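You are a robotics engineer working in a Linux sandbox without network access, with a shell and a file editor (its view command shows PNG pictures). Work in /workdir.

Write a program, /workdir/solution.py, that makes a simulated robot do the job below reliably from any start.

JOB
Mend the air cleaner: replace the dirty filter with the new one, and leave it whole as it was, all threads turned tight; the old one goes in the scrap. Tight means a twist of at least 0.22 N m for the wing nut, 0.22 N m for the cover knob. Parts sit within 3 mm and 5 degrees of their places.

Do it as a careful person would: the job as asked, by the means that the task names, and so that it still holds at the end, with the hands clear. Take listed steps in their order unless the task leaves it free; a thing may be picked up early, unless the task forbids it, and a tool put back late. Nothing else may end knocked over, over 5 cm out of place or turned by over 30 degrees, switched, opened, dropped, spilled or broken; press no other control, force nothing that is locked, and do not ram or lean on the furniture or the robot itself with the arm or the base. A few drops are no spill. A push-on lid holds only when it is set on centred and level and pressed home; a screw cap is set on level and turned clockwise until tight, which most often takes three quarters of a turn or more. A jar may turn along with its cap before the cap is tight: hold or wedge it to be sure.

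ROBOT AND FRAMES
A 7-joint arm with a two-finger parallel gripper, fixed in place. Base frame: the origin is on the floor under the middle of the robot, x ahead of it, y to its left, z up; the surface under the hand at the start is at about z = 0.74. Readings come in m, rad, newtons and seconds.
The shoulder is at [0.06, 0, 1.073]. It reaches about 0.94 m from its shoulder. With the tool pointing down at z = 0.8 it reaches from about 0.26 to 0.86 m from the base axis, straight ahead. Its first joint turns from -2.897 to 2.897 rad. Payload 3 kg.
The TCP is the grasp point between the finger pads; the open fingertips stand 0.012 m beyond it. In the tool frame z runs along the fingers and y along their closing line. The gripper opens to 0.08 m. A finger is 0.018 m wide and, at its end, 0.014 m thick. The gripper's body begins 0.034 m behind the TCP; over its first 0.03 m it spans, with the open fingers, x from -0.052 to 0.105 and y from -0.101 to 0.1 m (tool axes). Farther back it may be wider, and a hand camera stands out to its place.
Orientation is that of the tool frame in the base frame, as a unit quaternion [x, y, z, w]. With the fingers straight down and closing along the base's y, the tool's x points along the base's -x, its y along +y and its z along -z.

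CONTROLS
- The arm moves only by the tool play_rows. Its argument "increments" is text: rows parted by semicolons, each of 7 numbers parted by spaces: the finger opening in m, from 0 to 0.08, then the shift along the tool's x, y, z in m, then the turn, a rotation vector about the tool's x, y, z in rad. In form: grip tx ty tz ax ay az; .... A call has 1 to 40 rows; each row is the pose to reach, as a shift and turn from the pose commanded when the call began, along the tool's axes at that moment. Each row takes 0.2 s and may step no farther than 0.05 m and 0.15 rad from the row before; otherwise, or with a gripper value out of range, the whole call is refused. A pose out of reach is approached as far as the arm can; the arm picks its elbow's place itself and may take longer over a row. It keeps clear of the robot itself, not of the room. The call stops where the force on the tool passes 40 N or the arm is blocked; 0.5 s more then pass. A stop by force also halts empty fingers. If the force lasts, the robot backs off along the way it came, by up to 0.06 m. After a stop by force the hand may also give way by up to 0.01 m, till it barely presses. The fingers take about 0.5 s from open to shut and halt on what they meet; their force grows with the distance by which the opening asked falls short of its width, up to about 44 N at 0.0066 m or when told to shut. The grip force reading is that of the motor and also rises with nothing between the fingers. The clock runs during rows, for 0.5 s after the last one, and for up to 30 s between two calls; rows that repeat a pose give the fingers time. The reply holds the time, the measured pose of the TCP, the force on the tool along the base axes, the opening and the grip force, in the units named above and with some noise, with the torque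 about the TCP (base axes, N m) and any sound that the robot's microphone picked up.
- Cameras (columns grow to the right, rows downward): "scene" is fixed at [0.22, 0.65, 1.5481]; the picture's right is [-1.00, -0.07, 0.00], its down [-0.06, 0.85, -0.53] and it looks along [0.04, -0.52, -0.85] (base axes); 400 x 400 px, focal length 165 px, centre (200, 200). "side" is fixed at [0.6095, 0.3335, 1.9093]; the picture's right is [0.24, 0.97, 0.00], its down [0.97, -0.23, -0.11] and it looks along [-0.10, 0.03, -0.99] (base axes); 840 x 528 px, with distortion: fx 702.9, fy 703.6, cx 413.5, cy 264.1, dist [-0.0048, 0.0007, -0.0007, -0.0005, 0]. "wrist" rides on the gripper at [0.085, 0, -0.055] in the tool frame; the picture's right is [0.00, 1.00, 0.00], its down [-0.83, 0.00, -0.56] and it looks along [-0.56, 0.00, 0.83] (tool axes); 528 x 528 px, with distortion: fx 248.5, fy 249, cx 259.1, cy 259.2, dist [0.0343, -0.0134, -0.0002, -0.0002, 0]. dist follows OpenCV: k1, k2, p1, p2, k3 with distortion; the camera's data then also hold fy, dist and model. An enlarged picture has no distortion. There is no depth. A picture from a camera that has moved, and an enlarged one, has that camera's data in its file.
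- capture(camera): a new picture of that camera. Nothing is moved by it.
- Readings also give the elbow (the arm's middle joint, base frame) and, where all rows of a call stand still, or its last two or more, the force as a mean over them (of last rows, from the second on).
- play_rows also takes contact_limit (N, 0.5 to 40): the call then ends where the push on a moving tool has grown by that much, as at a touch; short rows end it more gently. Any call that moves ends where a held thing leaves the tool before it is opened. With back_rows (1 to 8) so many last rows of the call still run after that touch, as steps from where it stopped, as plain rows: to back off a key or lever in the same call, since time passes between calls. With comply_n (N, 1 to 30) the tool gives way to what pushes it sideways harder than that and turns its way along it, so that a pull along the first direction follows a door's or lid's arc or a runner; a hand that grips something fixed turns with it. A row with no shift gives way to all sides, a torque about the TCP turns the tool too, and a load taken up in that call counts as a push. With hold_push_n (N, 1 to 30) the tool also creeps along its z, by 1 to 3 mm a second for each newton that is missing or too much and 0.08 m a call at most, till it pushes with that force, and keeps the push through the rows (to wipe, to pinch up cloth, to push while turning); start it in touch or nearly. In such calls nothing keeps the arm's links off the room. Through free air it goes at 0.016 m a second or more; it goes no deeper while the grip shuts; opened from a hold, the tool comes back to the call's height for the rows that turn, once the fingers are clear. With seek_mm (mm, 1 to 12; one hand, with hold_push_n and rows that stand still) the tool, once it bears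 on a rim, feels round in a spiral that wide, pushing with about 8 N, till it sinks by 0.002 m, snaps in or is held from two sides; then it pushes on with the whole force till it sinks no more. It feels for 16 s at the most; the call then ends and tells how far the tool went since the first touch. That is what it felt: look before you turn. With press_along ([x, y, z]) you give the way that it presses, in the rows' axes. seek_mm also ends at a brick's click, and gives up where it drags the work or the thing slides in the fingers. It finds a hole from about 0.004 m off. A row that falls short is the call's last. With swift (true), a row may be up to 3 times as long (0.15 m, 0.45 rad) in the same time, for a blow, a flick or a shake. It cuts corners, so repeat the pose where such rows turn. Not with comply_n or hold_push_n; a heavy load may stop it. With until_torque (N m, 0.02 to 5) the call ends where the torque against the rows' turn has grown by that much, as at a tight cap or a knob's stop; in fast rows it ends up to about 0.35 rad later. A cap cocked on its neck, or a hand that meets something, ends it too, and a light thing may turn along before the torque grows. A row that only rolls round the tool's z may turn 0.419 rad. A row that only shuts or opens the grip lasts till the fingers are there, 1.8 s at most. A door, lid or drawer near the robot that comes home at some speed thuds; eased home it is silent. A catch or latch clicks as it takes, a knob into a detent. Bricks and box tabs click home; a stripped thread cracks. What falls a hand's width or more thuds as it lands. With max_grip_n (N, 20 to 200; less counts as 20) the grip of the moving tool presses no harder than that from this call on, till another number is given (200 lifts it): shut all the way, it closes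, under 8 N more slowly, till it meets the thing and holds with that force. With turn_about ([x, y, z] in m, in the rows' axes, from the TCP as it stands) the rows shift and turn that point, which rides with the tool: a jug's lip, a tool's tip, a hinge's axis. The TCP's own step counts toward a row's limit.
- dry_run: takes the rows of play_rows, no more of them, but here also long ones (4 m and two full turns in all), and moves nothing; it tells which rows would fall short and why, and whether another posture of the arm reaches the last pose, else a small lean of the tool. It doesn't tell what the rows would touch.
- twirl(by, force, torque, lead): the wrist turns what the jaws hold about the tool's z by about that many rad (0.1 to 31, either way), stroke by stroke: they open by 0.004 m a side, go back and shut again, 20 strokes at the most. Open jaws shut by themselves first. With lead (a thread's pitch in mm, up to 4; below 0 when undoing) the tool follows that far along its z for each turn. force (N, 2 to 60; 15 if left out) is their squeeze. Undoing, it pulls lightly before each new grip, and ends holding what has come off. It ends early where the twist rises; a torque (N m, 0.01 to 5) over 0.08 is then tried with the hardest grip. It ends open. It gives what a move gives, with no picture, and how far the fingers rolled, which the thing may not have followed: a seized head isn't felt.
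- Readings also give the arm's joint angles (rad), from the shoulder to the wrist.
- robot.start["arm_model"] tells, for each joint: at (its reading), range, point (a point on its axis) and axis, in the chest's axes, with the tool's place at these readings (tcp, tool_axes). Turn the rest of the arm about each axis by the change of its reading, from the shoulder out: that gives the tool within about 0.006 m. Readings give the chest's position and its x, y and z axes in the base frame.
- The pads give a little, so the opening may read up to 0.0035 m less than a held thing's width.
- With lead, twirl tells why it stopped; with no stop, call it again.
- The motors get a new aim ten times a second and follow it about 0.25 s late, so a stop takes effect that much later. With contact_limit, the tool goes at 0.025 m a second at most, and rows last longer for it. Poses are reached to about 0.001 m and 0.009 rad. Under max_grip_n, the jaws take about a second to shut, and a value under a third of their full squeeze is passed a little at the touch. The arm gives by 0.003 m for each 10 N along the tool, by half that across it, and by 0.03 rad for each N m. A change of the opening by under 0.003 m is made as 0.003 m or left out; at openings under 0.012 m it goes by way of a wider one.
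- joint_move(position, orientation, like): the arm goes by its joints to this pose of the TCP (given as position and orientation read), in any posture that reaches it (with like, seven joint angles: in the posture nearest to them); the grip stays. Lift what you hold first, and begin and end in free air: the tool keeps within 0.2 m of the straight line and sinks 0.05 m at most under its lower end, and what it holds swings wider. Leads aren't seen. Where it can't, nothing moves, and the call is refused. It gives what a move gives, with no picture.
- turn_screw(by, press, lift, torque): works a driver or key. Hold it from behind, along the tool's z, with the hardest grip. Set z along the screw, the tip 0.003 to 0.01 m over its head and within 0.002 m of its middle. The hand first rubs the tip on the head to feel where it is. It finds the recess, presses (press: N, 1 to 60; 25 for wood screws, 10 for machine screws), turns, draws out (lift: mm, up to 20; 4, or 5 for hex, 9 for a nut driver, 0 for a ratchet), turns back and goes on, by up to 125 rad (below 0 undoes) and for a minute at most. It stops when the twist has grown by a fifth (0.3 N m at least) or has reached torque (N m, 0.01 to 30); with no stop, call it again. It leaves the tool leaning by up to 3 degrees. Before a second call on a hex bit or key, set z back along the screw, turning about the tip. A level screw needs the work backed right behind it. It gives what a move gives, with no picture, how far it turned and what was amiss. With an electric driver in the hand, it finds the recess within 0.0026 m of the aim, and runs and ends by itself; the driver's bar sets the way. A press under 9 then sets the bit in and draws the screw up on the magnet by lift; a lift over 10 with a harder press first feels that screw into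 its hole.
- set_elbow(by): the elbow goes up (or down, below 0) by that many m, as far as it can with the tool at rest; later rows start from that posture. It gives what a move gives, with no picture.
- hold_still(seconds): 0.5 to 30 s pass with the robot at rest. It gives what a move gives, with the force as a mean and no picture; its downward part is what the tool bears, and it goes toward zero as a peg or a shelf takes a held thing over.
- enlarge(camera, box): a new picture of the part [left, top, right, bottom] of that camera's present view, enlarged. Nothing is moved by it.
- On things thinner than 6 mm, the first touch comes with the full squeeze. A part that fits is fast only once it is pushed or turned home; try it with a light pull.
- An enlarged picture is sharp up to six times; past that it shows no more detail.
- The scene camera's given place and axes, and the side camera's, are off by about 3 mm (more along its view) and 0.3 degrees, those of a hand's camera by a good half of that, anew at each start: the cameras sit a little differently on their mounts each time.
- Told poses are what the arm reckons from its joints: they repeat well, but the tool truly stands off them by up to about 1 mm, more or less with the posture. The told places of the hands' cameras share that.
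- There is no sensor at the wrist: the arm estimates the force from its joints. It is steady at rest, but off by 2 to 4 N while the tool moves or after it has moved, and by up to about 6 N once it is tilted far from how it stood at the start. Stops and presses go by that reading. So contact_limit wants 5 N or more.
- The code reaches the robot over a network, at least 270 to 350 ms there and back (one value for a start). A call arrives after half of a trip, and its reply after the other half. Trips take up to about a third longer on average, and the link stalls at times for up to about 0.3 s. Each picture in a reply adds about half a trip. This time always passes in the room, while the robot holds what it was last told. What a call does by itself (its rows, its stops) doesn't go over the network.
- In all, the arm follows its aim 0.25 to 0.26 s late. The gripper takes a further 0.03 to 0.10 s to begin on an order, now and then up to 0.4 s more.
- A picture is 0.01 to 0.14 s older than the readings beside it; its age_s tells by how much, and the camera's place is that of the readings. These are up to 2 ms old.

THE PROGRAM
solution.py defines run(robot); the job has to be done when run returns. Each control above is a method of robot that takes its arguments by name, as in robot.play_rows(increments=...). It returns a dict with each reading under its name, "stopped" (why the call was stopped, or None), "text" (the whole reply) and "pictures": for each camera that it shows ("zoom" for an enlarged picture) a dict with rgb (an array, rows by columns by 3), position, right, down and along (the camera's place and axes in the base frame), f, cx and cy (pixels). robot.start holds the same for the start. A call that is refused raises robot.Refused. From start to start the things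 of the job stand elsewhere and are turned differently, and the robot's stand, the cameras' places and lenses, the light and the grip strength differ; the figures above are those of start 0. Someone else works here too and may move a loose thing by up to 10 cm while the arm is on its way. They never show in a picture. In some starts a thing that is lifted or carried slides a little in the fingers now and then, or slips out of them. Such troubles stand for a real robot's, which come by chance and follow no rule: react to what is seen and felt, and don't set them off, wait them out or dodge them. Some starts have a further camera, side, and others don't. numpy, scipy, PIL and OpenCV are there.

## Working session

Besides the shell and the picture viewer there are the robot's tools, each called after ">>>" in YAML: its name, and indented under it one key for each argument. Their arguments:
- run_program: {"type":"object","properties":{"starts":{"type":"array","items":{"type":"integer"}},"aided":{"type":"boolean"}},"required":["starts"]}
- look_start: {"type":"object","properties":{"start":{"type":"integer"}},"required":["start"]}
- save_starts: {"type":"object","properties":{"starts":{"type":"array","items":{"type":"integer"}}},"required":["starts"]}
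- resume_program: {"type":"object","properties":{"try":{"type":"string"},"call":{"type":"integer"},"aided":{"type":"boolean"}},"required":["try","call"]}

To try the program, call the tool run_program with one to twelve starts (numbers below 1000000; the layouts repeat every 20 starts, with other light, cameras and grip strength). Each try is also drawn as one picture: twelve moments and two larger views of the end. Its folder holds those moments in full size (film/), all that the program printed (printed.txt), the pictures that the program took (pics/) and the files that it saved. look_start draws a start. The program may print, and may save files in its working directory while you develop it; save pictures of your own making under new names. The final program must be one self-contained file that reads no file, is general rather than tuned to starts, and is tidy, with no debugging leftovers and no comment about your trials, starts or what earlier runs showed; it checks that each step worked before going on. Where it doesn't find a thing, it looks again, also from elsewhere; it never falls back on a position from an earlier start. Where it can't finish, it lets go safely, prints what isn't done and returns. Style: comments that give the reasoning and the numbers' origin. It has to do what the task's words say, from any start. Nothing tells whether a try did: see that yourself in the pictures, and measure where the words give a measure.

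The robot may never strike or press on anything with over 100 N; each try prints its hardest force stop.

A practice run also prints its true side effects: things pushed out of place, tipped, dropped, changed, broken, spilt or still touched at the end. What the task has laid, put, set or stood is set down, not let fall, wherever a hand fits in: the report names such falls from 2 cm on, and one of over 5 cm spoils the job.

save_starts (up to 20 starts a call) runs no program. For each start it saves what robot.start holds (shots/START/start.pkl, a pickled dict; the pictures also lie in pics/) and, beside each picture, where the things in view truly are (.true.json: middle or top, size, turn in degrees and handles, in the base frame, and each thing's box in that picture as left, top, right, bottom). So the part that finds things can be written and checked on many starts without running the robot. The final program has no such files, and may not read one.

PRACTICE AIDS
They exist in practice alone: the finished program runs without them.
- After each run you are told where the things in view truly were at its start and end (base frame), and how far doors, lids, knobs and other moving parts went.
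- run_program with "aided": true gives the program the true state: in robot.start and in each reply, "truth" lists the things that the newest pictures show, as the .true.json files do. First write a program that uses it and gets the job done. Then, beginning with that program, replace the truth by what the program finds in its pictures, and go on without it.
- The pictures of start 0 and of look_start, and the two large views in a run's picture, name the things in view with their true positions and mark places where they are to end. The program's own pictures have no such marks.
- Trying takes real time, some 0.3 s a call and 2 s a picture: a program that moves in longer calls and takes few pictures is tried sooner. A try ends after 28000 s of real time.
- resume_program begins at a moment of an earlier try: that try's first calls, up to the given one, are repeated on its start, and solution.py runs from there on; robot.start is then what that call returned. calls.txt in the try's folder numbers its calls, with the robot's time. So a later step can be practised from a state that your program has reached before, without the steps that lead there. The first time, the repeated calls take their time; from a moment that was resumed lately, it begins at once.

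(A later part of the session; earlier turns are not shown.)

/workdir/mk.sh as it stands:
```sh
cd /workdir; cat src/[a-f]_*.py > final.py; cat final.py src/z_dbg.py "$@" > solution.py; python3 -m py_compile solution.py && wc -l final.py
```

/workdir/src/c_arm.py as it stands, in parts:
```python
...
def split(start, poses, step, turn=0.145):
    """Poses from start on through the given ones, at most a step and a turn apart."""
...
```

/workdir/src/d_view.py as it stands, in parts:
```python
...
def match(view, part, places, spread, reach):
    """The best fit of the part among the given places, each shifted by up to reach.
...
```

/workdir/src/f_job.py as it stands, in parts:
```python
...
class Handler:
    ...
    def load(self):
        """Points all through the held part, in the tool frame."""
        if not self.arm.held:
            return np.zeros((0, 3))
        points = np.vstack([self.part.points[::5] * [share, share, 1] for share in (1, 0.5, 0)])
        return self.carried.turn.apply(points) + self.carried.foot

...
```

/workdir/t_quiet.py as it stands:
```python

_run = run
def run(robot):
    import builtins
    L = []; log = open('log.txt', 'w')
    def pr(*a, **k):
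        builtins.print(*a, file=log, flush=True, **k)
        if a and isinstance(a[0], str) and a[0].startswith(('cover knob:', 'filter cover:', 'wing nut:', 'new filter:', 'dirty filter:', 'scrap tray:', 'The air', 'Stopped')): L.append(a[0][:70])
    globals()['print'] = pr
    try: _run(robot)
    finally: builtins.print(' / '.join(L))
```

```bash
cd /workdir; cat > /tmp/kb.py <<'EOF'
import glob,re,numpy as np
g=lambda s: np.array(re.search(r'-> \[(.*?)\]',s).group(1).split(','),float)
goal=lambda s: np.array(re.search(r'\[(.*?)\]',s).group(1).split(),float)
R=[]
for f in sorted(glob.glob('runs/043_start*/printed.txt')+glob.glob('runs/0[4-9]*_start*/log.txt')):
    L=open(f).read().split('\n')
    cal=[l for l in L if l.startswith('CAL')]
    if not cal: continue
    stud=goal(cal[0])[:2]; u=stud/np.linalg.norm(stud); M=np.array([u,[-u[1],u[0]]])
    i=max(k for k,l in enumerate(L) if l.startswith('STEP put_on cover knob'))
    ih=[k for k in range(i,len(L)) if L[k].startswith('INHAND')]
    a=ih[1]; go=L[a+1]; lo=L[a+2]
    roll=[k for k in range(a,len(L)) if re.match(r'\s+\d',L[k]) and 'contact_limit' in L[k] and 'stopped' in L[k]]
    rel=[k for k in range(a,len(L)) if re.match(r'\s+\d',L[k]) and re.search(r' g 0.05',L[k])][0]
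    sk=[k for k in range(a,rel) if 'seek_mm' in L[k]]
    r=lambda p: np.round(M@(p[:2]-stud)*1000,1)
    print(f.split('/')[1][9:].ljust(4),L[ih[0]][7:].ljust(32),L[a][7:].ljust(32),'goal',r(goal(lo)),'at',r(g(lo)),'seek',r(g(L[sk[0]])) if sk else '-','caught',r(g(L[rel-1])))
EOF
python3 /tmp/kb.py
```

```text
73   [-0.5 -0.3 20.4] [0.5 0.1]       [-1.3 -0.3 20.8] [0.8 0.1]       goal [ 1.2 -0.7] at [ 0.7 -0.2] seek [-0.   0.5] caught [ 0.2 -0.2]
74   [-0.6  0.2 20.6] [ 1.1 -0.7]     [-1.   0.2 20.9] [ 0.5 -0.3]     goal [ 1.  -0.2] at [0.4 0.3] seek [-0.8  0. ] caught [-0.2 -0.9]
75   [-0.4 -0.1 20.2] [ 0.9 -0.3]     [ 0.1 -0.1 20.9] [ 0. -0.]       goal [-0.1 -0. ] at [-0.6  0.3] seek - caught [ 0.5 -0.6]
76   [-0.6 -0.5 20.9] [0.7 0.2]       [-1.1 -0.4 21.1] [ 0.9 -0.6]     goal [ 0.8 -0.7] at [ 0.  -0.2] seek [-0.8  0.5] caught [-0.1 -0.1]
77   [-1.2 -0.4 20.9] [0.4 0. ]       [-1.  -0.5 21.3] [-0.1  0.2]     goal [ 0.9 -0.8] at [ 1.  -1.6] seek [-0.5  0.9] caught [ 0.3 -0.5]
78   [-0.3  0.4 20.4] [ 0.5 -0.1]     [-0.5  0.4 20.5] [0.  0.1]       goal [0.6 0.3] at [0.5 0.5] seek [-1.  -0.1] caught [-0.1 -0.9]
79   [-0.8 -0.6 20.9] [1.2 0.3]       [-0.7 -0.5 21. ] [0.4 0.2]       goal [ 0.4 -0.7] at [ 0.1 -0. ] seek - caught [ 0.5 -0.4]
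81   [-1.  -0.7 21. ] [0.6 0.3]       [-1.6 -0.6 21.4] [0.9 0. ]       goal [ 1.3 -1.1] at [ 0.8 -0.3] seek [0.  0.4] caught [0.2 0.2]
82   [-1.  -0.3 20.5] [ 0.9 -0.3]     [-1.  -0.3 20.6] [ 0.7 -0.2]     goal [ 0.9 -0.6] at [ 0.2 -1.1] seek [-1.3  0. ] caught [-0.6 -0.4]
83   [-0.5 -0.2 20.8] [0.9 0.2]       [-0.7  0.1 20.9] [ 1.3 -1.7]     goal [ 0.7 -0.2] at [ 0.5 -0.2] seek [-0.9  0. ] caught [ 0.4 -0.8]
87   [-0.3 -0.1 20.1] [0.5 0.2]       [-1.2 -0.2 20.7] [0.6 0.3]       goal [ 1.  -0.6] at [ 0.8 -1.1] seek [-0.2 -0.1] caught [ 0.6 -1. ]
100  [-1.4 -0.2 20.4] [0.7 0.1]       [-1.4 -0.1 20.4] [0.8 0.6]       goal [ 1.3 -0.6] at [ 1.4 -0.8] seek [-0.4 -0.4] caught [-0.3 -0.2]
101  [-0.8 -0.1 20.9] [1.4 0.7]       [-1.  -0.  21.2] [0.6 0.5]       goal [ 1.  -0.3] at [ 1.1 -0.5] seek [-0.3 -0.3] caught [ 0.1 -0. ]
102  [ 0.2 -0.1 20.4] [0.7 0.2]       [ 0.2 -0.1 20.5] [0.  0.2]       goal [-0.2  0. ] at [-0.4  0.7] seek - caught [ 0.6 -0.5]
103  [-0.9 -0.2 20.8] [0.8 0.4]       [-1.2 -0.1 21. ] [0.1 0.3]       goal [ 1.1 -0.4] at [1.  0.3] seek - caught [0.5 0.1]
104  [ 0.1  0.2 20.9] [1.4 0.5]       [-0.   0.3 20.8] [1.3 1. ]       goal [0.1 0.3] at [0.2 0. ] seek [-1.5  0. ] caught [-0.1 -1.3]
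105  [-0.7  0.7 20.7] [ 0.1 -0.1]     [-1.2  0.8 20.8] [ 1.1 -0.2]     goal [1.4 0.3] at [0.9 0.2] seek [-1.   0.2] caught [-0.3 -0.9]
106  [-0.9 -0.1 20.1] [1.1 0.1]       [-1.1  0.  20.1] [0.9 0.1]       goal [ 1.  -0.3] at [0.5 0.1] seek - caught [ 0.2 -0.1]
107  [-0.8  0.2 20.6] [ 0.6 -0.2]     [-1.7  0.2 21. ] [ 1.3 -0.5]     goal [ 1.7 -0.4] at [ 1.8 -0.1] seek [-0.8  0.1] caught [ 0.1 -1.2]
108  [-0.3 -0.2 21.1] [1.  0.2]       [-0.3 -0.1 21.2] [0.4 0.3]       goal [ 0.2 -0.1] at [0.2 0. ] seek [-1.   0.6] caught [ 0.3 -1. ]
109  [-0.5 -0.4 20.8] [1.  0.4]       [-0.7 -0.3 21.1] [0.4 0.6]       goal [ 0.6 -0.5] at [ 0.5 -0.6] seek [-0.2 -0.5] caught [ 0.3 -0.4]
110  [-0.8  0.3 20.8] [0.8 0.1]       [-1.   0.4 20.8] [ 0.8 -0. ]     goal [ 1. -0.] at [1.  0.2] seek [-1.1  0.1] caught [-0.4 -0.6]
111  [-1.2  0.1 20.5] [0.8 0.2]       [-1.8  0.1 20.8] [1.2 0. ]       goal [ 1.7 -0.5] at [1.3 0.2] seek [-0.1  0.4] caught [0.2 0.3]
```

>>> run_program:
  starts: [112,113,114,115,116,117,118,119,2000,2001,2002,2003]

```text
start 112: the program ran to its end; ended at 937 s after 432 calls; force stops 0; side effects: none; picture: runs/045_start112/film.png
truly, at the start (base frame, m): filter middle [0.452, 0.22, 0.756], turned 80.0 degrees; filter cover middle [0.575, 0.15, 0.817], turned -90.0 degrees; cover knob middle [0.575, 0.15, 0.862], turned -90.0 degrees; scrap top [0.575, -0.075, 0.744], turned -90.0 degrees
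truly, at the end (base frame, m): filter middle [0.574, 0.15, 0.8], turned 120.0 degrees; filter cover middle [0.574, 0.15, 0.817], turned -90.0 degrees; cover knob middle [0.575, 0.15, 0.862], turned -77.0 degrees; dirty filter middle [0.578, -0.076, 0.76], turned -105.0 degrees; scrap top [0.575, -0.075, 0.744], turned -90.0 degrees; scrap tray middle [0.575, -0.075, 0.755], turned -90.0 degrees
new filter: it slipped in the fingers / The air cleaner is mended.

start 113: the program ran to its end; ended at 1061 s after 521 calls; force stops 0; side effects: none; picture: runs/045_start113/film.png
truly, at the start (base frame, m): filter middle [0.351, 0.418, 0.756], turned 84.0 degrees; filter cover middle [0.442, 0.583, 0.817], turned -45.0 degrees; cover knob middle [0.442, 0.583, 0.862], turned -45.0 degrees; scrap top [0.601, 0.424, 0.744], turned -45.0 degrees
truly, at the end (base frame, m): filter middle [0.442, 0.582, 0.8], turned 77.0 degrees; filter cover middle [0.442, 0.583, 0.817], turned 147.0 degrees; cover knob middle [0.442, 0.583, 0.862], turned -22.0 degrees; dirty filter middle [0.603, 0.425, 0.76], turned -60.0 degrees; scrap top [0.601, 0.424, 0.744], turned -45.0 degrees; scrap tray middle [0.601, 0.424, 0.755], turned -45.0 degrees
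filter cover: it slipped in the fingers / filter cover: it is not where it was / The air cleaner is mended.

start 114: the program ran to its end; ended at 923 s after 407 calls; force stops 0; side effects: none; picture: runs/045_start114/film.png
truly, at the start (base frame, m): filter middle [0.511, 0.512, 0.756], turned -42.0 degrees; filter cover middle [0.477, 0.619, 0.817], turned -45.0 degrees; cover knob middle [0.477, 0.619, 0.862], turned -45.0 degrees; scrap top [0.636, 0.46, 0.744], turned -45.0 degrees
truly, at the end (base frame, m): filter middle [0.476, 0.619, 0.8], turned -158.0 degrees; filter cover middle [0.477, 0.619, 0.817], turned -45.0 degrees; cover knob middle [0.477, 0.619, 0.862], turned -21.0 degrees; dirty filter middle [0.638, 0.462, 0.76], turned -60.0 degrees; scrap top [0.636, 0.46, 0.744], turned -45.0 degrees; scrap tray middle [0.636, 0.46, 0.755], turned -45.0 degrees
The air cleaner is mended.

start 115: the program ran to its end; ended at 943 s after 408 calls; force stops 0; side effects: none; picture: runs/045_start115/film.png
truly, at the start (base frame, m): filter middle [0.286, 0.762, 0.756], turned 107.0 degrees; filter cover middle [0.371, 0.654, 0.817], turned -45.0 degrees; cover knob middle [0.371, 0.654, 0.862], turned -45.0 degrees; scrap top [0.53, 0.495, 0.744], turned -45.0 degrees
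truly, at the end (base frame, m): filter middle [0.371, 0.655, 0.8], turned 92.0 degrees; filter cover middle [0.371, 0.654, 0.817], turned -45.0 degrees; cover knob middle [0.371, 0.654, 0.862], turned -53.0 degrees; dirty filter middle [0.532, 0.498, 0.76], turned -45.0 degrees; scrap top [0.53, 0.495, 0.744], turned -45.0 degrees; scrap tray middle [0.53, 0.495, 0.755], turned -45.0 degrees
The air cleaner is mended.

start 116: the program ran to its end; ended at 952 s after 430 calls; force stops 0; side effects: none; picture: runs/045_start116/film.png
truly, at the start (base frame, m): filter middle [0.259, 0.699, 0.756], turned 167.0 degrees; filter cover middle [0.477, 0.619, 0.817], turned -45.0 degrees; cover knob middle [0.477, 0.619, 0.862], turned -45.0 degrees; scrap top [0.636, 0.46, 0.744], turned -45.0 degrees
truly, at the end (base frame, m): filter middle [0.477, 0.62, 0.8], turned 166.0 degrees; filter cover middle [0.478, 0.619, 0.817], turned -45.0 degrees; cover knob middle [0.477, 0.619, 0.862], turned -49.0 degrees; dirty filter middle [0.638, 0.462, 0.76], turned -60.0 degrees; scrap top [0.636, 0.46, 0.744], turned -45.0 degrees; scrap tray middle [0.636, 0.46, 0.755], turned -45.0 degrees
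wing nut: it is not where it was / The air cleaner is mended.

start 117: the program ran to its end; ended at 964 s after 413 calls; force stops 0; side effects: none; picture: runs/045_start117/film.png
truly, at the start (base frame, m): filter middle [0.286, 0.67, 0.756], turned -82.0 degrees; filter cover middle [0.442, 0.513, 0.817], turned -45.0 degrees; cover knob middle [0.442, 0.513, 0.862], turned -45.0 degrees; scrap top [0.601, 0.354, 0.744], turned -45.0 degrees
truly, at the end (base frame, m): filter middle [0.443, 0.512, 0.8], turned -83.0 degrees; filter cover middle [0.442, 0.512, 0.817], turned -45.0 degrees; cover knob middle [0.442, 0.513, 0.862], turned -36.0 degrees; dirty filter middle [0.604, 0.356, 0.76], turned -60.0 degrees; scrap top [0.601, 0.354, 0.744], turned -45.0 degrees; scrap tray middle [0.601, 0.354, 0.755], turned -45.0 degrees
The air cleaner is mended.

start 118: the program ran to its end; ended at 950 s after 403 calls; force stops 0; side effects: none; picture: runs/045_start118/film.png
truly, at the start (base frame, m): filter middle [0.244, 0.625, 0.756], turned -60.0 degrees; filter cover middle [0.336, 0.548, 0.817], turned -45.0 degrees; cover knob middle [0.336, 0.548, 0.862], turned -45.0 degrees; scrap top [0.495, 0.389, 0.744], turned -45.0 degrees
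truly, at the end (base frame, m): filter middle [0.335, 0.548, 0.8], turned -60.0 degrees; filter cover middle [0.335, 0.547, 0.817], turned -40.0 degrees; cover knob middle [0.336, 0.548, 0.862], turned -5.0 degrees; dirty filter middle [0.497, 0.391, 0.76], turned -60.0 degrees; scrap top [0.495, 0.389, 0.744], turned -45.0 degrees; scrap tray middle [0.495, 0.389, 0.755], turned -45.0 degrees
The air cleaner is mended.

start 119: the program ran to its end; ended at 955 s after 401 calls; force stops 0; side effects: none; picture: runs/045_start119/film.png
truly, at the start (base frame, m): filter middle [0.21, 0.422, 0.756], turned -22.0 degrees; filter cover middle [0.336, 0.548, 0.817], turned -45.0 degrees; cover knob middle [0.336, 0.548, 0.862], turned -45.0 degrees; scrap top [0.495, 0.389, 0.744], turned -45.0 degrees
truly, at the end (base frame, m): filter middle [0.335, 0.547, 0.8], turned 23.0 degrees; filter cover middle [0.335, 0.548, 0.817], turned -45.0 degrees; cover knob middle [0.336, 0.548, 0.862], turned -54.0 degrees; dirty filter middle [0.495, 0.392, 0.76], turned -61.0 degrees; scrap top [0.495, 0.389, 0.744], turned -45.0 degrees; scrap tray middle [0.495, 0.389, 0.755], turned -45.0 degrees
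The air cleaner is mended.

start 2000: the program ran to its end; ended at 959 s after 438 calls; force stops 0; side effects: none; picture: runs/045_start2000/film.png
truly, at the start (base frame, m): filter middle [0.489, 0.136, 0.756], turned -50.0 degrees; filter cover middle [0.575, 0.2, 0.817], turned -90.0 degrees; cover knob middle [0.575, 0.2, 0.862], turned -90.0 degrees; scrap top [0.575, -0.025, 0.744], turned -90.0 degrees
truly, at the end (base frame, m): filter middle [0.576, 0.201, 0.8], turned -77.0 degrees; filter cover middle [0.574, 0.2, 0.817], turned -90.0 degrees; cover knob middle [0.575, 0.2, 0.862], turned -88.0 degrees; dirty filter middle [0.576, -0.022, 0.76], turned -90.0 degrees; scrap top [0.575, -0.025, 0.744], turned -90.0 degrees; scrap tray middle [0.575, -0.025, 0.755], turned -90.0 degrees
new filter: it slipped in the fingers / The air cleaner is mended.

start 2001: the program ran to its end; ended at 906 s after 407 calls; force stops 0; side effects: none; picture: runs/045_start2001/film.png
truly, at the start (base frame, m): filter middle [0.301, 0.604, 0.756], turned -130.0 degrees; filter cover middle [0.513, 0.583, 0.817], turned -45.0 degrees; cover knob middle [0.513, 0.583, 0.862], turned -45.0 degrees; scrap top [0.672, 0.424, 0.744], turned -45.0 degrees
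truly, at the end (base frame, m): filter middle [0.512, 0.584, 0.8], turned -130.0 degrees; filter cover middle [0.513, 0.584, 0.817], turned -45.0 degrees; cover knob middle [0.513, 0.583, 0.862], turned -62.0 degrees; dirty filter middle [0.672, 0.426, 0.76], turned -60.0 degrees; scrap top [0.672, 0.424, 0.744], turned -45.0 degrees; scrap tray middle [0.672, 0.424, 0.755], turned -45.0 degrees
The air cleaner is mended.

start 2002: the program ran to its end; ended at 969 s after 431 calls; force stops 0; side effects: none; picture: runs/045_start2002/film.png
truly, at the start (base frame, m): filter middle [0.583, 0.253, 0.756], turned -9.0 degrees; filter cover middle [0.575, 0.1, 0.817], turned -90.0 degrees; cover knob middle [0.575, 0.1, 0.862], turned -90.0 degrees; scrap top [0.575, -0.125, 0.744], turned -90.0 degrees; scrap tray middle [0.575, -0.125, 0.755], turned -90.0 degrees
truly, at the end (base frame, m): filter middle [0.574, 0.1, 0.8], turned 6.0 degrees; filter cover middle [0.575, 0.1, 0.817], turned -62.0 degrees; cover knob middle [0.575, 0.1, 0.862], turned -103.0 degrees; dirty filter middle [0.577, -0.124, 0.76], turned -105.0 degrees; scrap top [0.575, -0.125, 0.744], turned -90.0 degrees; scrap tray middle [0.575, -0.125, 0.755], turned -90.0 degrees
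filter cover: it is not where it was / The air cleaner is mended.

start 2003: the program ran to its end; ended at 974 s after 440 calls; force stops 0; side effects: none; picture: runs/045_start2003/film.png
truly, at the start (base frame, m): filter middle [0.121, 0.639, 0.756], turned 172.0 degrees; filter cover middle [0.371, 0.583, 0.817], turned -45.0 degrees; cover knob middle [0.371, 0.583, 0.862], turned -45.0 degrees; scrap top [0.53, 0.424, 0.744], turned -45.0 degrees
truly, at the end (base frame, m): filter middle [0.371, 0.584, 0.8], turned -157.0 degrees; filter cover middle [0.372, 0.584, 0.817], turned -45.0 degrees; cover knob middle [0.371, 0.583, 0.862], turned -75.0 degrees; dirty filter middle [0.533, 0.428, 0.76], turned -60.0 degrees; scrap top [0.53, 0.424, 0.744], turned -45.0 degrees; scrap tray middle [0.53, 0.424, 0.755], turned -45.0 degrees
wing nut: it slipped in the fingers / The air cleaner is mended.
```

```bash
cd /workdir; python3 - <<'EOF'
import glob,pickle,numpy as np,cv2
fs=sorted(glob.glob('runs/045_start113/d*_filter-cover.pkl'))
print(len(fs))
ims=[]
for f in fs[::max(1,len(fs)//12)][:12]:
    im=pickle.load(open(f,'rb'))['pic']['rgb'][:,:,::-1]/255.
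    im=cv2.resize(np.uint8(np.clip(im**.55*1.1,0,1)*255),(320,320)); cv2.putText(im,f.split('/')[-1][:4],(3,18),0,.6,(255,255,255),2); ims.append(im)
while len(ims)%4: ims.append(ims[0]*0)
cv2.imwrite('v.png',np.vstack([np.hstack(ims[i:i+4]) for i in range(0,len(ims),4)]))
EOF
```

```text
37
```

View /workdir/v.png

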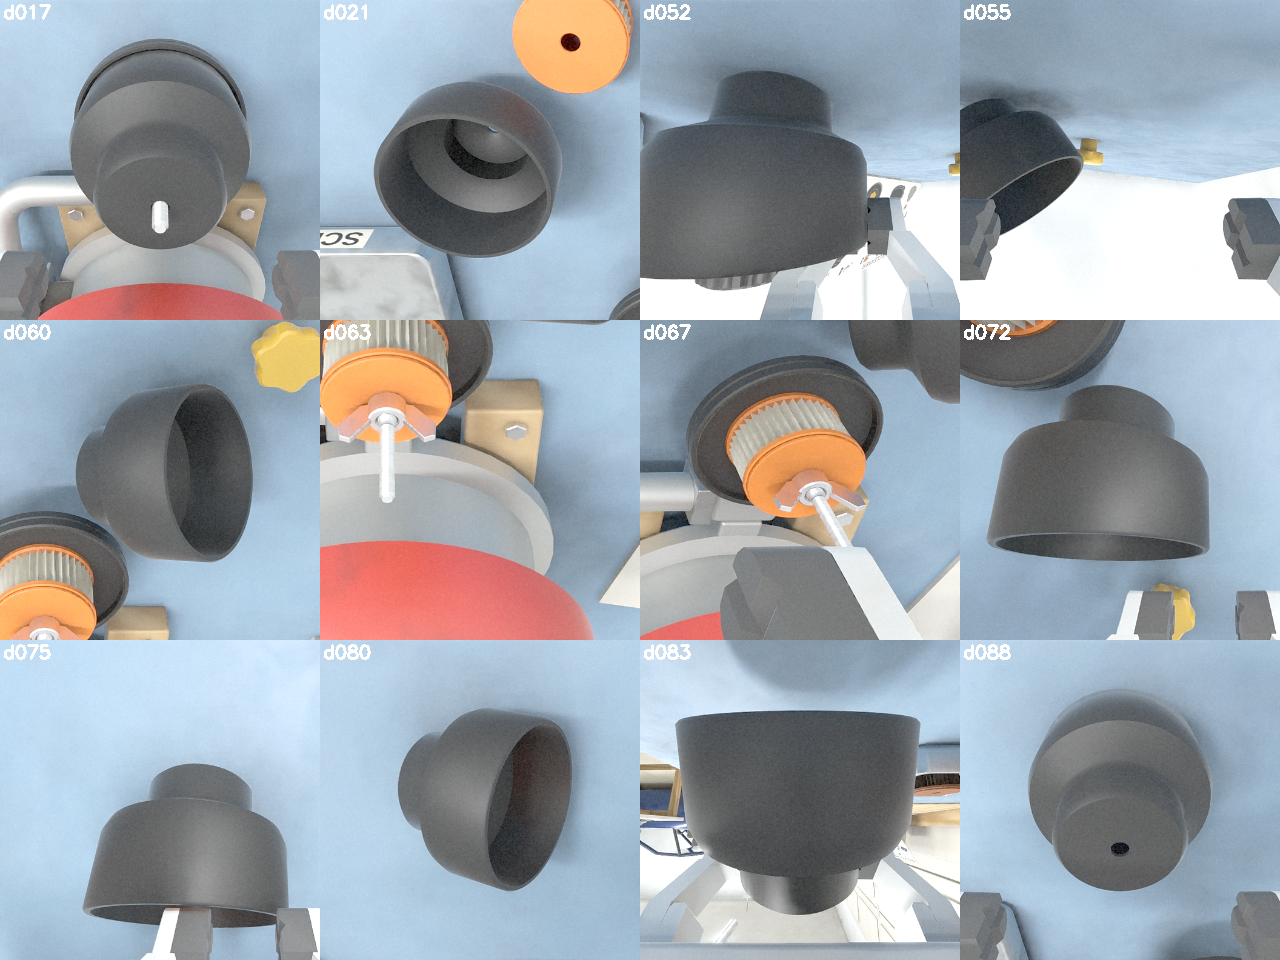

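>>> run_program:
  starts: [3004,3005,3006,3007,3008,3009,3010,3011,3012,3013,3014,3015]

```text
start 3004: the program ran to its end; ended at 927 s after 404 calls; force stops 0; side effects: none; picture: runs/046_start3004/film.png
truly, at the start (base frame, m): filter middle [0.178, 0.528, 0.756], turned 149.0 degrees; filter cover middle [0.371, 0.513, 0.817], turned -45.0 degrees; cover knob middle [0.371, 0.513, 0.862], turned -45.0 degrees; scrap top [0.53, 0.354, 0.744], turned -45.0 degrees; scrap tray middle [0.53, 0.354, 0.755], turned -45.0 degrees
truly, at the end (base frame, m): filter middle [0.371, 0.512, 0.8], turned 149.0 degrees; filter cover middle [0.371, 0.512, 0.817], turned -45.0 degrees; cover knob middle [0.371, 0.513, 0.862], turned -33.0 degrees; dirty filter middle [0.534, 0.355, 0.76], turned -60.0 degrees; scrap top [0.53, 0.354, 0.744], turned -45.0 degrees; scrap tray middle [0.53, 0.354, 0.755], turned -45.0 degrees
The air cleaner is mended.

start 3005: the program ran to its end; ended at 935 s after 403 calls; force stops 0; side effects: none; picture: runs/046_start3005/film.png
truly, at the start (base frame, m): filter middle [0.207, 0.537, 0.756], turned -63.0 degrees; filter cover middle [0.407, 0.548, 0.817], turned -45.0 degrees; cover knob middle [0.407, 0.548, 0.862], turned -45.0 degrees; scrap top [0.566, 0.389, 0.744], turned -45.0 degrees
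truly, at the end (base frame, m): filter middle [0.407, 0.548, 0.8], turned -93.0 degrees; filter cover middle [0.407, 0.549, 0.817], turned -45.0 degrees; cover knob middle [0.407, 0.548, 0.862], turned -61.0 degrees; dirty filter middle [0.567, 0.391, 0.76], turned -60.0 degrees; scrap top [0.566, 0.389, 0.744], turned -45.0 degrees; scrap tray middle [0.566, 0.389, 0.755], turned -45.0 degrees
The air cleaner is mended.

start 3006: the program ran to its end; ended at 929 s after 404 calls; force stops 0; side effects: none; picture: runs/046_start3006/film.png
truly, at the start (base frame, m): filter middle [0.282, 0.734, 0.756], turned 54.0 degrees; filter cover middle [0.407, 0.619, 0.817], turned -45.0 degrees; cover knob middle [0.407, 0.619, 0.862], turned -45.0 degrees; scrap top [0.566, 0.46, 0.744], turned -45.0 degrees
truly, at the end (base frame, m): filter middle [0.406, 0.618, 0.8], turned 69.0 degrees; filter cover middle [0.407, 0.618, 0.817], turned -46.0 degrees; cover knob middle [0.407, 0.619, 0.862], turned -56.0 degrees; dirty filter middle [0.568, 0.46, 0.76], turned -60.0 degrees; scrap top [0.566, 0.46, 0.744], turned -45.0 degrees; scrap tray middle [0.566, 0.46, 0.755], turned -45.0 degrees
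The air cleaner is mended.

start 3007: the program ran to its end; ended at 927 s after 399 calls; force stops 0; side effects: none; picture: runs/046_start3007/film.png
truly, at the start (base frame, m): filter middle [0.327, 0.609, 0.756], turned -81.0 degrees; filter cover middle [0.407, 0.477, 0.817], turned -45.0 degrees; cover knob middle [0.407, 0.477, 0.862], turned -45.0 degrees; scrap top [0.566, 0.318, 0.744], turned -45.0 degrees
truly, at the end (base frame, m): filter middle [0.406, 0.478, 0.8], turned -96.0 degrees; filter cover middle [0.407, 0.477, 0.817], turned -45.0 degrees; cover knob middle [0.407, 0.477, 0.862], turned -40.0 degrees; dirty filter middle [0.568, 0.321, 0.76], turned -60.0 degrees; scrap top [0.566, 0.318, 0.744], turned -45.0 degrees; scrap tray middle [0.566, 0.318, 0.755], turned -45.0 degrees
The air cleaner is mended.

start 3008: the program ran to its end; ended at 967 s after 411 calls; force stops 0; side effects: none; picture: runs/046_start3008/film.png
truly, at the start (base frame, m): filter middle [0.104, 0.669, 0.756], turned 79.0 degrees; filter cover middle [0.371, 0.583, 0.817], turned -45.0 degrees; cover knob middle [0.371, 0.583, 0.862], turned -45.0 degrees; scrap top [0.53, 0.424, 0.744], turned -45.0 degrees
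truly, at the end (base frame, m): filter middle [0.37, 0.584, 0.8], turned 94.0 degrees; filter cover middle [0.37, 0.583, 0.817], turned -51.0 degrees; cover knob middle [0.371, 0.583, 0.862], turned -173.0 degrees; dirty filter middle [0.532, 0.426, 0.76], turned -59.0 degrees; scrap top [0.53, 0.424, 0.744], turned -45.0 degrees; scrap tray middle [0.53, 0.424, 0.755], turned -45.0 degrees
The air cleaner is mended.

start 3009: the program ran to its end; ended at 952 s after 407 calls; force stops 0; side effects: none; picture: runs/046_start3009/film.png
truly, at the start (base frame, m): filter middle [0.277, 0.47, 0.756], turned 106.0 degrees; filter cover middle [0.442, 0.513, 0.817], turned -45.0 degrees; cover knob middle [0.442, 0.513, 0.862], turned -45.0 degrees; scrap top [0.601, 0.354, 0.744], turned -45.0 degrees
truly, at the end (base frame, m): filter middle [0.441, 0.513, 0.8], turned 106.0 degrees; filter cover middle [0.442, 0.512, 0.817], turned -45.0 degrees; cover knob middle [0.442, 0.513, 0.862], turned -82.0 degrees; dirty filter middle [0.603, 0.355, 0.76], turned -60.0 degrees; scrap top [0.601, 0.354, 0.744], turned -45.0 degrees; scrap tray middle [0.601, 0.354, 0.755], turned -45.0 degrees
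The air cleaner is mended.

start 3010: the program ran to its end; ended at 942 s after 409 calls; force stops 0; side effects: none; picture: runs/046_start3010/film.png
truly, at the start (base frame, m): filter middle [0.352, 0.403, 0.756], turned -178.0 degrees; filter cover middle [0.371, 0.513, 0.817], turned -45.0 degrees; cover knob middle [0.371, 0.513, 0.862], turned -45.0 degrees; scrap top [0.53, 0.354, 0.744], turned -45.0 degrees
truly, at the end (base frame, m): filter middle [0.371, 0.514, 0.8], turned -178.0 degrees; filter cover middle [0.371, 0.512, 0.817], turned -45.0 degrees; cover knob middle [0.371, 0.513, 0.862], turned -31.0 degrees; dirty filter middle [0.534, 0.357, 0.76], turned -60.0 degrees; scrap top [0.53, 0.354, 0.744], turned -45.0 degrees; scrap tray middle [0.53, 0.354, 0.755], turned -45.0 degrees
The air cleaner is mended.

start 3011: the program ran to its end; ended at 936 s after 399 calls; force stops 0; side effects: none; picture: runs/046_start3011/film.png
truly, at the start (base frame, m): filter middle [0.362, 0.611, 0.756], turned -50.0 degrees; filter cover middle [0.442, 0.654, 0.817], turned -45.0 degrees; cover knob middle [0.442, 0.654, 0.862], turned -45.0 degrees; scrap top [0.601, 0.495, 0.744], turned -45.0 degrees
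truly, at the end (base frame, m): filter middle [0.443, 0.654, 0.8], turned -35.0 degrees; filter cover middle [0.441, 0.654, 0.817], turned -45.0 degrees; cover knob middle [0.442, 0.654, 0.862], turned -59.0 degrees; dirty filter middle [0.604, 0.497, 0.76], turned -60.0 degrees; scrap top [0.601, 0.495, 0.744], turned -45.0 degrees; scrap tray middle [0.601, 0.495, 0.755], turned -45.0 degrees
The air cleaner is mended.

start 3012: the program ran to its end; ended at 998 s after 455 calls; force stops 0; side effects: none; picture: runs/046_start3012/film.png
truly, at the start (base frame, m): filter middle [0.452, 0.22, 0.756], turned 80.0 degrees; filter cover middle [0.575, 0.15, 0.817], turned -90.0 degrees; cover knob middle [0.575, 0.15, 0.862], turned -90.0 degrees; scrap top [0.575, -0.075, 0.744], turned -90.0 degrees
truly, at the end (base frame, m): filter middle [0.575, 0.149, 0.8], turned 80.0 degrees; filter cover middle [0.574, 0.15, 0.817], turned -77.0 degrees; cover knob middle [0.575, 0.15, 0.862], turned -38.0 degrees; dirty filter middle [0.579, -0.077, 0.76], turned -105.0 degrees; scrap top [0.575, -0.075, 0.744], turned -90.0 degrees; scrap tray middle [0.575, -0.075, 0.755], turned -90.0 degrees
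filter cover: it slipped in the fingers / cover knob: it is not where it was / The air cleaner is mended.

start 3013: the program ran to its end; ended at 903 s after 403 calls; force stops 0; side effects: none; picture: runs/046_start3013/film.png
truly, at the start (base frame, m): filter middle [0.351, 0.418, 0.756], turned 84.0 degrees; filter cover middle [0.442, 0.583, 0.817], turned -45.0 degrees; cover knob middle [0.442, 0.583, 0.862], turned -45.0 degrees; scrap top [0.601, 0.424, 0.744], turned -45.0 degrees
truly, at the end (base frame, m): filter middle [0.441, 0.583, 0.8], turned 84.0 degrees; filter cover middle [0.441, 0.583, 0.817], turned -45.0 degrees; cover knob middle [0.442, 0.583, 0.862], turned -36.0 degrees; dirty filter middle [0.601, 0.426, 0.76], turned -60.0 degrees; scrap top [0.601, 0.424, 0.744], turned -45.0 degrees; scrap tray middle [0.601, 0.424, 0.755], turned -45.0 degrees
The air cleaner is mended.

start 3014: the program ran to its end; ended at 1010 s after 433 calls; force stops 0; side effects: none; picture: runs/046_start3014/film.png
truly, at the start (base frame, m): filter middle [0.511, 0.512, 0.756], turned -42.0 degrees; filter cover middle [0.477, 0.619, 0.817], turned -45.0 degrees; cover knob middle [0.477, 0.619, 0.862], turned -45.0 degrees; scrap top [0.636, 0.46, 0.744], turned -45.0 degrees
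truly, at the end (base frame, m): filter middle [0.477, 0.619, 0.8], turned 1.0 degrees; filter cover middle [0.477, 0.618, 0.817], turned -45.0 degrees; cover knob middle [0.477, 0.619, 0.862], turned -32.0 degrees; dirty filter middle [0.64, 0.461, 0.76], turned -60.0 degrees; scrap top [0.636, 0.46, 0.744], turned -45.0 degrees; scrap tray middle [0.636, 0.46, 0.755], turned -45.0 degrees
The air cleaner is mended.

start 3015: the program ran to its end; ended at 948 s after 404 calls; force stops 0; side effects: none; picture: runs/046_start3015/film.png
truly, at the start (base frame, m): filter middle [0.286, 0.762, 0.756], turned 107.0 degrees; filter cover middle [0.371, 0.654, 0.817], turned -45.0 degrees; cover knob middle [0.371, 0.654, 0.862], turned -45.0 degrees; scrap top [0.53, 0.495, 0.744], turned -45.0 degrees
truly, at the end (base frame, m): filter middle [0.37, 0.654, 0.8], turned 91.0 degrees; filter cover middle [0.371, 0.654, 0.817], turned -45.0 degrees; cover knob middle [0.371, 0.654, 0.862], turned -52.0 degrees; dirty filter middle [0.529, 0.497, 0.76], turned -45.0 degrees; scrap top [0.53, 0.495, 0.744], turned -45.0 degrees; scrap tray middle [0.53, 0.495, 0.755], turned -45.0 degrees
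The air cleaner is mended.
```

```bash
cd /workdir; for s in 046_start3008 045_start118 046_start3012; do echo == $s; grep -v '^DRY\|^NOREACH' runs/$s/log.txt | awk '/STEP put_on cover knob/{f=1} /STEP find dirty filter/{f=0} f' | tail -22 | head -19| sed -e 's/q \[.*\] //' -e 's/-> \[[^,]*,[^,]*, /z /' -e 's/^ *\([0-9.]*\) \[[^]]*\]/\1/' | cut -c1-150; done
```

```text
== 046_start3008
901.7 [17.6 -0.1  0. ] {'until_torque': 0.5, 'max_grip_n': 200} z 0.8719] F [2.2, 1.4, -0.4] Tz -0.11 g 0.0344 36.4  
905.1 [217.6  -0.1   0. ]  z 0.8725] F [0.4, 2.0, -1.6] Tz 0.03 g 0.0464 0.1  
906.2 [217.6   0.    0. ]  z 0.8716] F [0.3, 0.5, -0.3] Tz 0.05 g 0.0464 0.1  
910.2 [17.6 -0.  -0.1] {'until_torque': 0.5, 'max_grip_n': 200} z 0.8711] F [1.1, 2.0, -0.4] Tz 0.11 g 0.0345 36.8  
913.7 [217.6  -0.   -0.1]  z 0.8729] F [0.3, 0.0, -0.2] Tz -0.03 g 0.0465 0.0  
915.5 [217.6   0.    0. ]  z 0.8717] F [0.7, -0.1, -2.2] Tz -0.01 g 0.0465 0.1  
918.8 [17.7  0.1  0. ] {'until_torque': 0.5, 'max_grip_n': 200} z 0.8712] F [1.7, 2.7, -0.4] Tz -0.02 g 0.0347 37.0  
922.2 [217.6   0.1   0. ]  z 0.8715] F [-0.1, -0.3, -1.5] Tz 0.06 g 0.0456 0.1  
923.3 [217.6   0.    0. ]  z 0.8705] F [0.7, -0.3, -1.8] Tz 0.13 g 0.0456 0.1  
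926.6 [17.6  0.1 -0. ] {'until_torque': 0.5, 'max_grip_n': 200} z 0.8702] F [7.0, 2.7, -0.8] Tz 0.03 g 0.0347 36.7  
930.3 [217.6   0.1  -0. ]  z 0.8708] F [0.6, -0.5, -1.2] Tz -0.26 g 0.0456 0.0  
931.5 [217.6   0.    0. ]  z 0.8708] F [1.6, -0.2, -1.9] Tz -0.23 g 0.0456 0.0  
935.4 [17.5 -0.   0. ] {'until_torque': 0.5, 'max_grip_n': 200} z 0.8705] F [0.1, 0.0, -2.3] Tz -0.25 g 0.0347 37.0 stopped in row 9: the torque grew 
936.6 [72.3 -0.1  0.1]  z 0.8705] F [0.8, 0.6, -0.8] Tz -0.17 g 0.0456 0.0  
938.0 [72.3 -0.1  0.1]  z 0.8705] F [1.3, 1.1, -0.6] Tz -0.25 g 0.0347 36.9  
939.4 [65.3 -0.1  0.1]  z 0.8705] F [2.4, -1.4, -0.4] Tz 0.16 g 0.0347 37.0  
940.6 [58.3 -0.1  0.1]  z 0.8704] F [1.8, -0.1, 0.5] Tz 0.46 g 0.0347 37.0  
942.0 [51.3 -0.1  0.1]  z 0.8703] F [1.6, -1.4, 0.1] Tz 0.34 g 0.0347 37.1  
TWIST True [-0.25, 0.16, 0.46, 0.34]
== 045_start118
885.5 [218.5   0.    0. ]  z 0.8736] F [-0.5, -0.4, -0.4] Tz -0.09 g 0.0456 0.1  
888.8 [18.5  0.  -0.1] {'until_torque': 0.5, 'max_grip_n': 200} z 0.8729] F [0.8, 4.0, -0.1] Tz -0.09 g 0.0348 27.9  
892.0 [218.5   0.   -0.1]  z 0.8725] F [-1.3, 0.3, 1.2] Tz -0.05 g 0.0458 0.1  
893.1 [218.5   0.    0. ]  z 0.872] F [-1.1, 0.1, 1.2] Tz 0.07 g 0.0458 0.1  
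896.3 [18.5  0.1 -0.1] {'until_torque': 0.5, 'max_grip_n': 200} z 0.8715] F [1.8, 2.9, 0.8] Tz 0.17 g 0.0348 27.2  
900.2 [218.5   0.1  -0.1]  z 0.8721] F [0.0, -0.3, -0.4] Tz 0.05 g 0.0458 0.0  
901.3 [218.5   0.    0. ]  z 0.872] F [0.1, -0.3, -0.4] Tz 0.06 g 0.0458 0.0  
904.5 [18.5  0.   0. ] {'until_torque': 0.5, 'max_grip_n': 200} z 0.8715] F [1.7, 3.3, 0.7] Tz -0.2 g 0.0348 27.9  
908.0 [218.5   0.    0. ]  z 0.8717] F [-1.5, 0.7, 0.1] Tz -0.1 g 0.0456 0.1  
909.1 [218.5   0.    0. ]  z 0.8708] F [-1.0, 0.4, 0.5] Tz 0.03 g 0.0456 0.0  
912.3 [18.5 -0.1 -0. ] {'until_torque': 0.5, 'max_grip_n': 200} z 0.8702] F [2.3, 3.4, 0.8] Tz -0.25 g 0.0348 28.0  
916.0 [218.5  -0.1  -0. ]  z 0.871] F [-0.7, 1.4, 0.3] Tz -0.02 g 0.0456 0.2  
917.1 [218.5   0.    0. ]  z 0.8711] F [-0.7, 1.2, 0.2] Tz -0.08 g 0.0456 0.0  
920.2 [18.5 -0.1  0.1] {'until_torque': 0.5, 'max_grip_n': 200} z 0.8706] F [-1.7, -0.1, 0.2] Tz -0.11 g 0.0346 27.6 stopped in row 10: the torque gre
921.5 [61.8  0.3 -0. ]  z 0.8705] F [-1.2, -0.8, -0.1] Tz -0.11 g 0.0456 0.1  
922.8 [61.8  0.3 -0. ]  z 0.8706] F [0.2, -0.4, 0.0] Tz -0.15 g 0.0346 28.1  
924.1 [54.8  0.3 -0. ]  z 0.8706] F [-0.6, -1.1, 0.8] Tz 0.25 g 0.0346 27.9  
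925.3 [47.8  0.3 -0. ]  z 0.8705] F [-0.8, -2.1, 3.1] Tz 0.49 g 0.0346 28.2  
TWIST True [-0.15, 0.25, 0.49]
== 046_start3012
938.7 [-25.3   0.1   0.1] {'until_torque': 0.5, 'max_grip_n': 200} z 0.8719] F [1.2, 1.3, 0.4] Tz 0.06 g 0.0346 27.7  
941.9 [174.7   0.1   0.1]  z 0.8726] F [-0.5, -1.1, 0.4] Tz -0.01 g 0.0455 0.0  
943.0 [174.7   0.    0. ]  z 0.8726] F [-0.4, -1.3, 0.2] Tz 0.01 g 0.0455 0.1  
946.2 [-25.3  -0.1   0.2] {'until_torque': 0.5, 'max_grip_n': 200} z 0.8719] F [-4.4, 0.4, 0.2] Tz 0.01 g 0.0347 27.6  
949.4 [174.7  -0.1   0.2]  z 0.8725] F [-0.4, -2.2, 0.2] Tz 0.03 g 0.0457 0.1  
950.5 [174.7   0.    0. ]  z 0.8724] F [0.0, -1.5, -0.2] Tz 0.02 g 0.0457 0.0  
953.7 [-25.3  -0.   -0. ] {'until_torque': 0.5, 'max_grip_n': 200} z 0.8714] F [-2.6, 0.0, -0.8] Tz 0.03 g 0.0349 27.6  
957.2 [174.7  -0.   -0. ]  z 0.8718] F [0.0, -0.5, -0.3] Tz 0.07 g 0.0459 0.0  
958.2 [174.7   0.    0. ]  z 0.8708] F [-0.8, -1.3, -0.4] Tz 0.06 g 0.0459 0.1  
961.4 [-25.3   0.1  -0.1] {'until_torque': 0.5, 'max_grip_n': 200} z 0.8701] F [-2.8, 0.4, -0.5] Tz 0.12 g 0.0347 27.7  
964.6 [174.7   0.1  -0.1]  z 0.8713] F [-1.3, -0.5, 0.3] Tz 0.05 g 0.0457 0.1  
965.7 [174.7   0.    0. ]  z 0.871] F [-1.1, -0.8, 0.5] Tz 0.02 g 0.0457 0.0  
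968.9 [-25.3   0.    0. ] {'until_torque': 0.5, 'max_grip_n': 200} z 0.8704] F [1.4, -0.3, -0.8] Tz -0.23 g 0.0349 28.1 stopped in row 10: the torque 
969.9 [12.7  0.2 -0.1]  z 0.8704] F [0.2, -1.2, -0.8] Tz -0.02 g 0.0461 0.1  
971.2 [12.7  0.2 -0.1]  z 0.8704] F [-0.2, -1.2, -0.9] Tz -0.07 g 0.0349 27.2  
972.4 [ 5.7  0.2 -0.1]  z 0.8704] F [-0.1, -2.0, 0.7] Tz 0.1 g 0.0347 27.5  
973.6 [-1.3  0.2 -0.1]  z 0.8703] F [-0.1, -3.7, 1.3] Tz 0.58 g 0.0347 28.4  
974.8 [-8.3  0.2 -0.1]  z 0.8703] F [-1.2, -1.7, 0.9] Tz 0.61 g 0.0347 28.1  
TWIST True [-0.07, 0.1, 0.58, 0.61]
```

```bash
cd /workdir && sh mk.sh t_quiet.py; cp final.py solution.py && wc -l solution.py && python -c "import ast;ast.parse(open('solution.py').read());print('ok')" && grep -nEi "debug|dbg|truth|open\(|imwrite|pickle|trial|start [0-9]|run [0-9]" solution.py | head -20
```

```text
1575 final.py
1575 solution.py
ok
644:    trials = []
656:            trials.append((votes.max(), Place(place.foot + moved, place.turn)))
657:    trials.sort(key=lambda trial: -trial[0])
658:    fits = [refine(view, part, place, spread) for _, place in trials[:4 + len(trials) // 20]]
```

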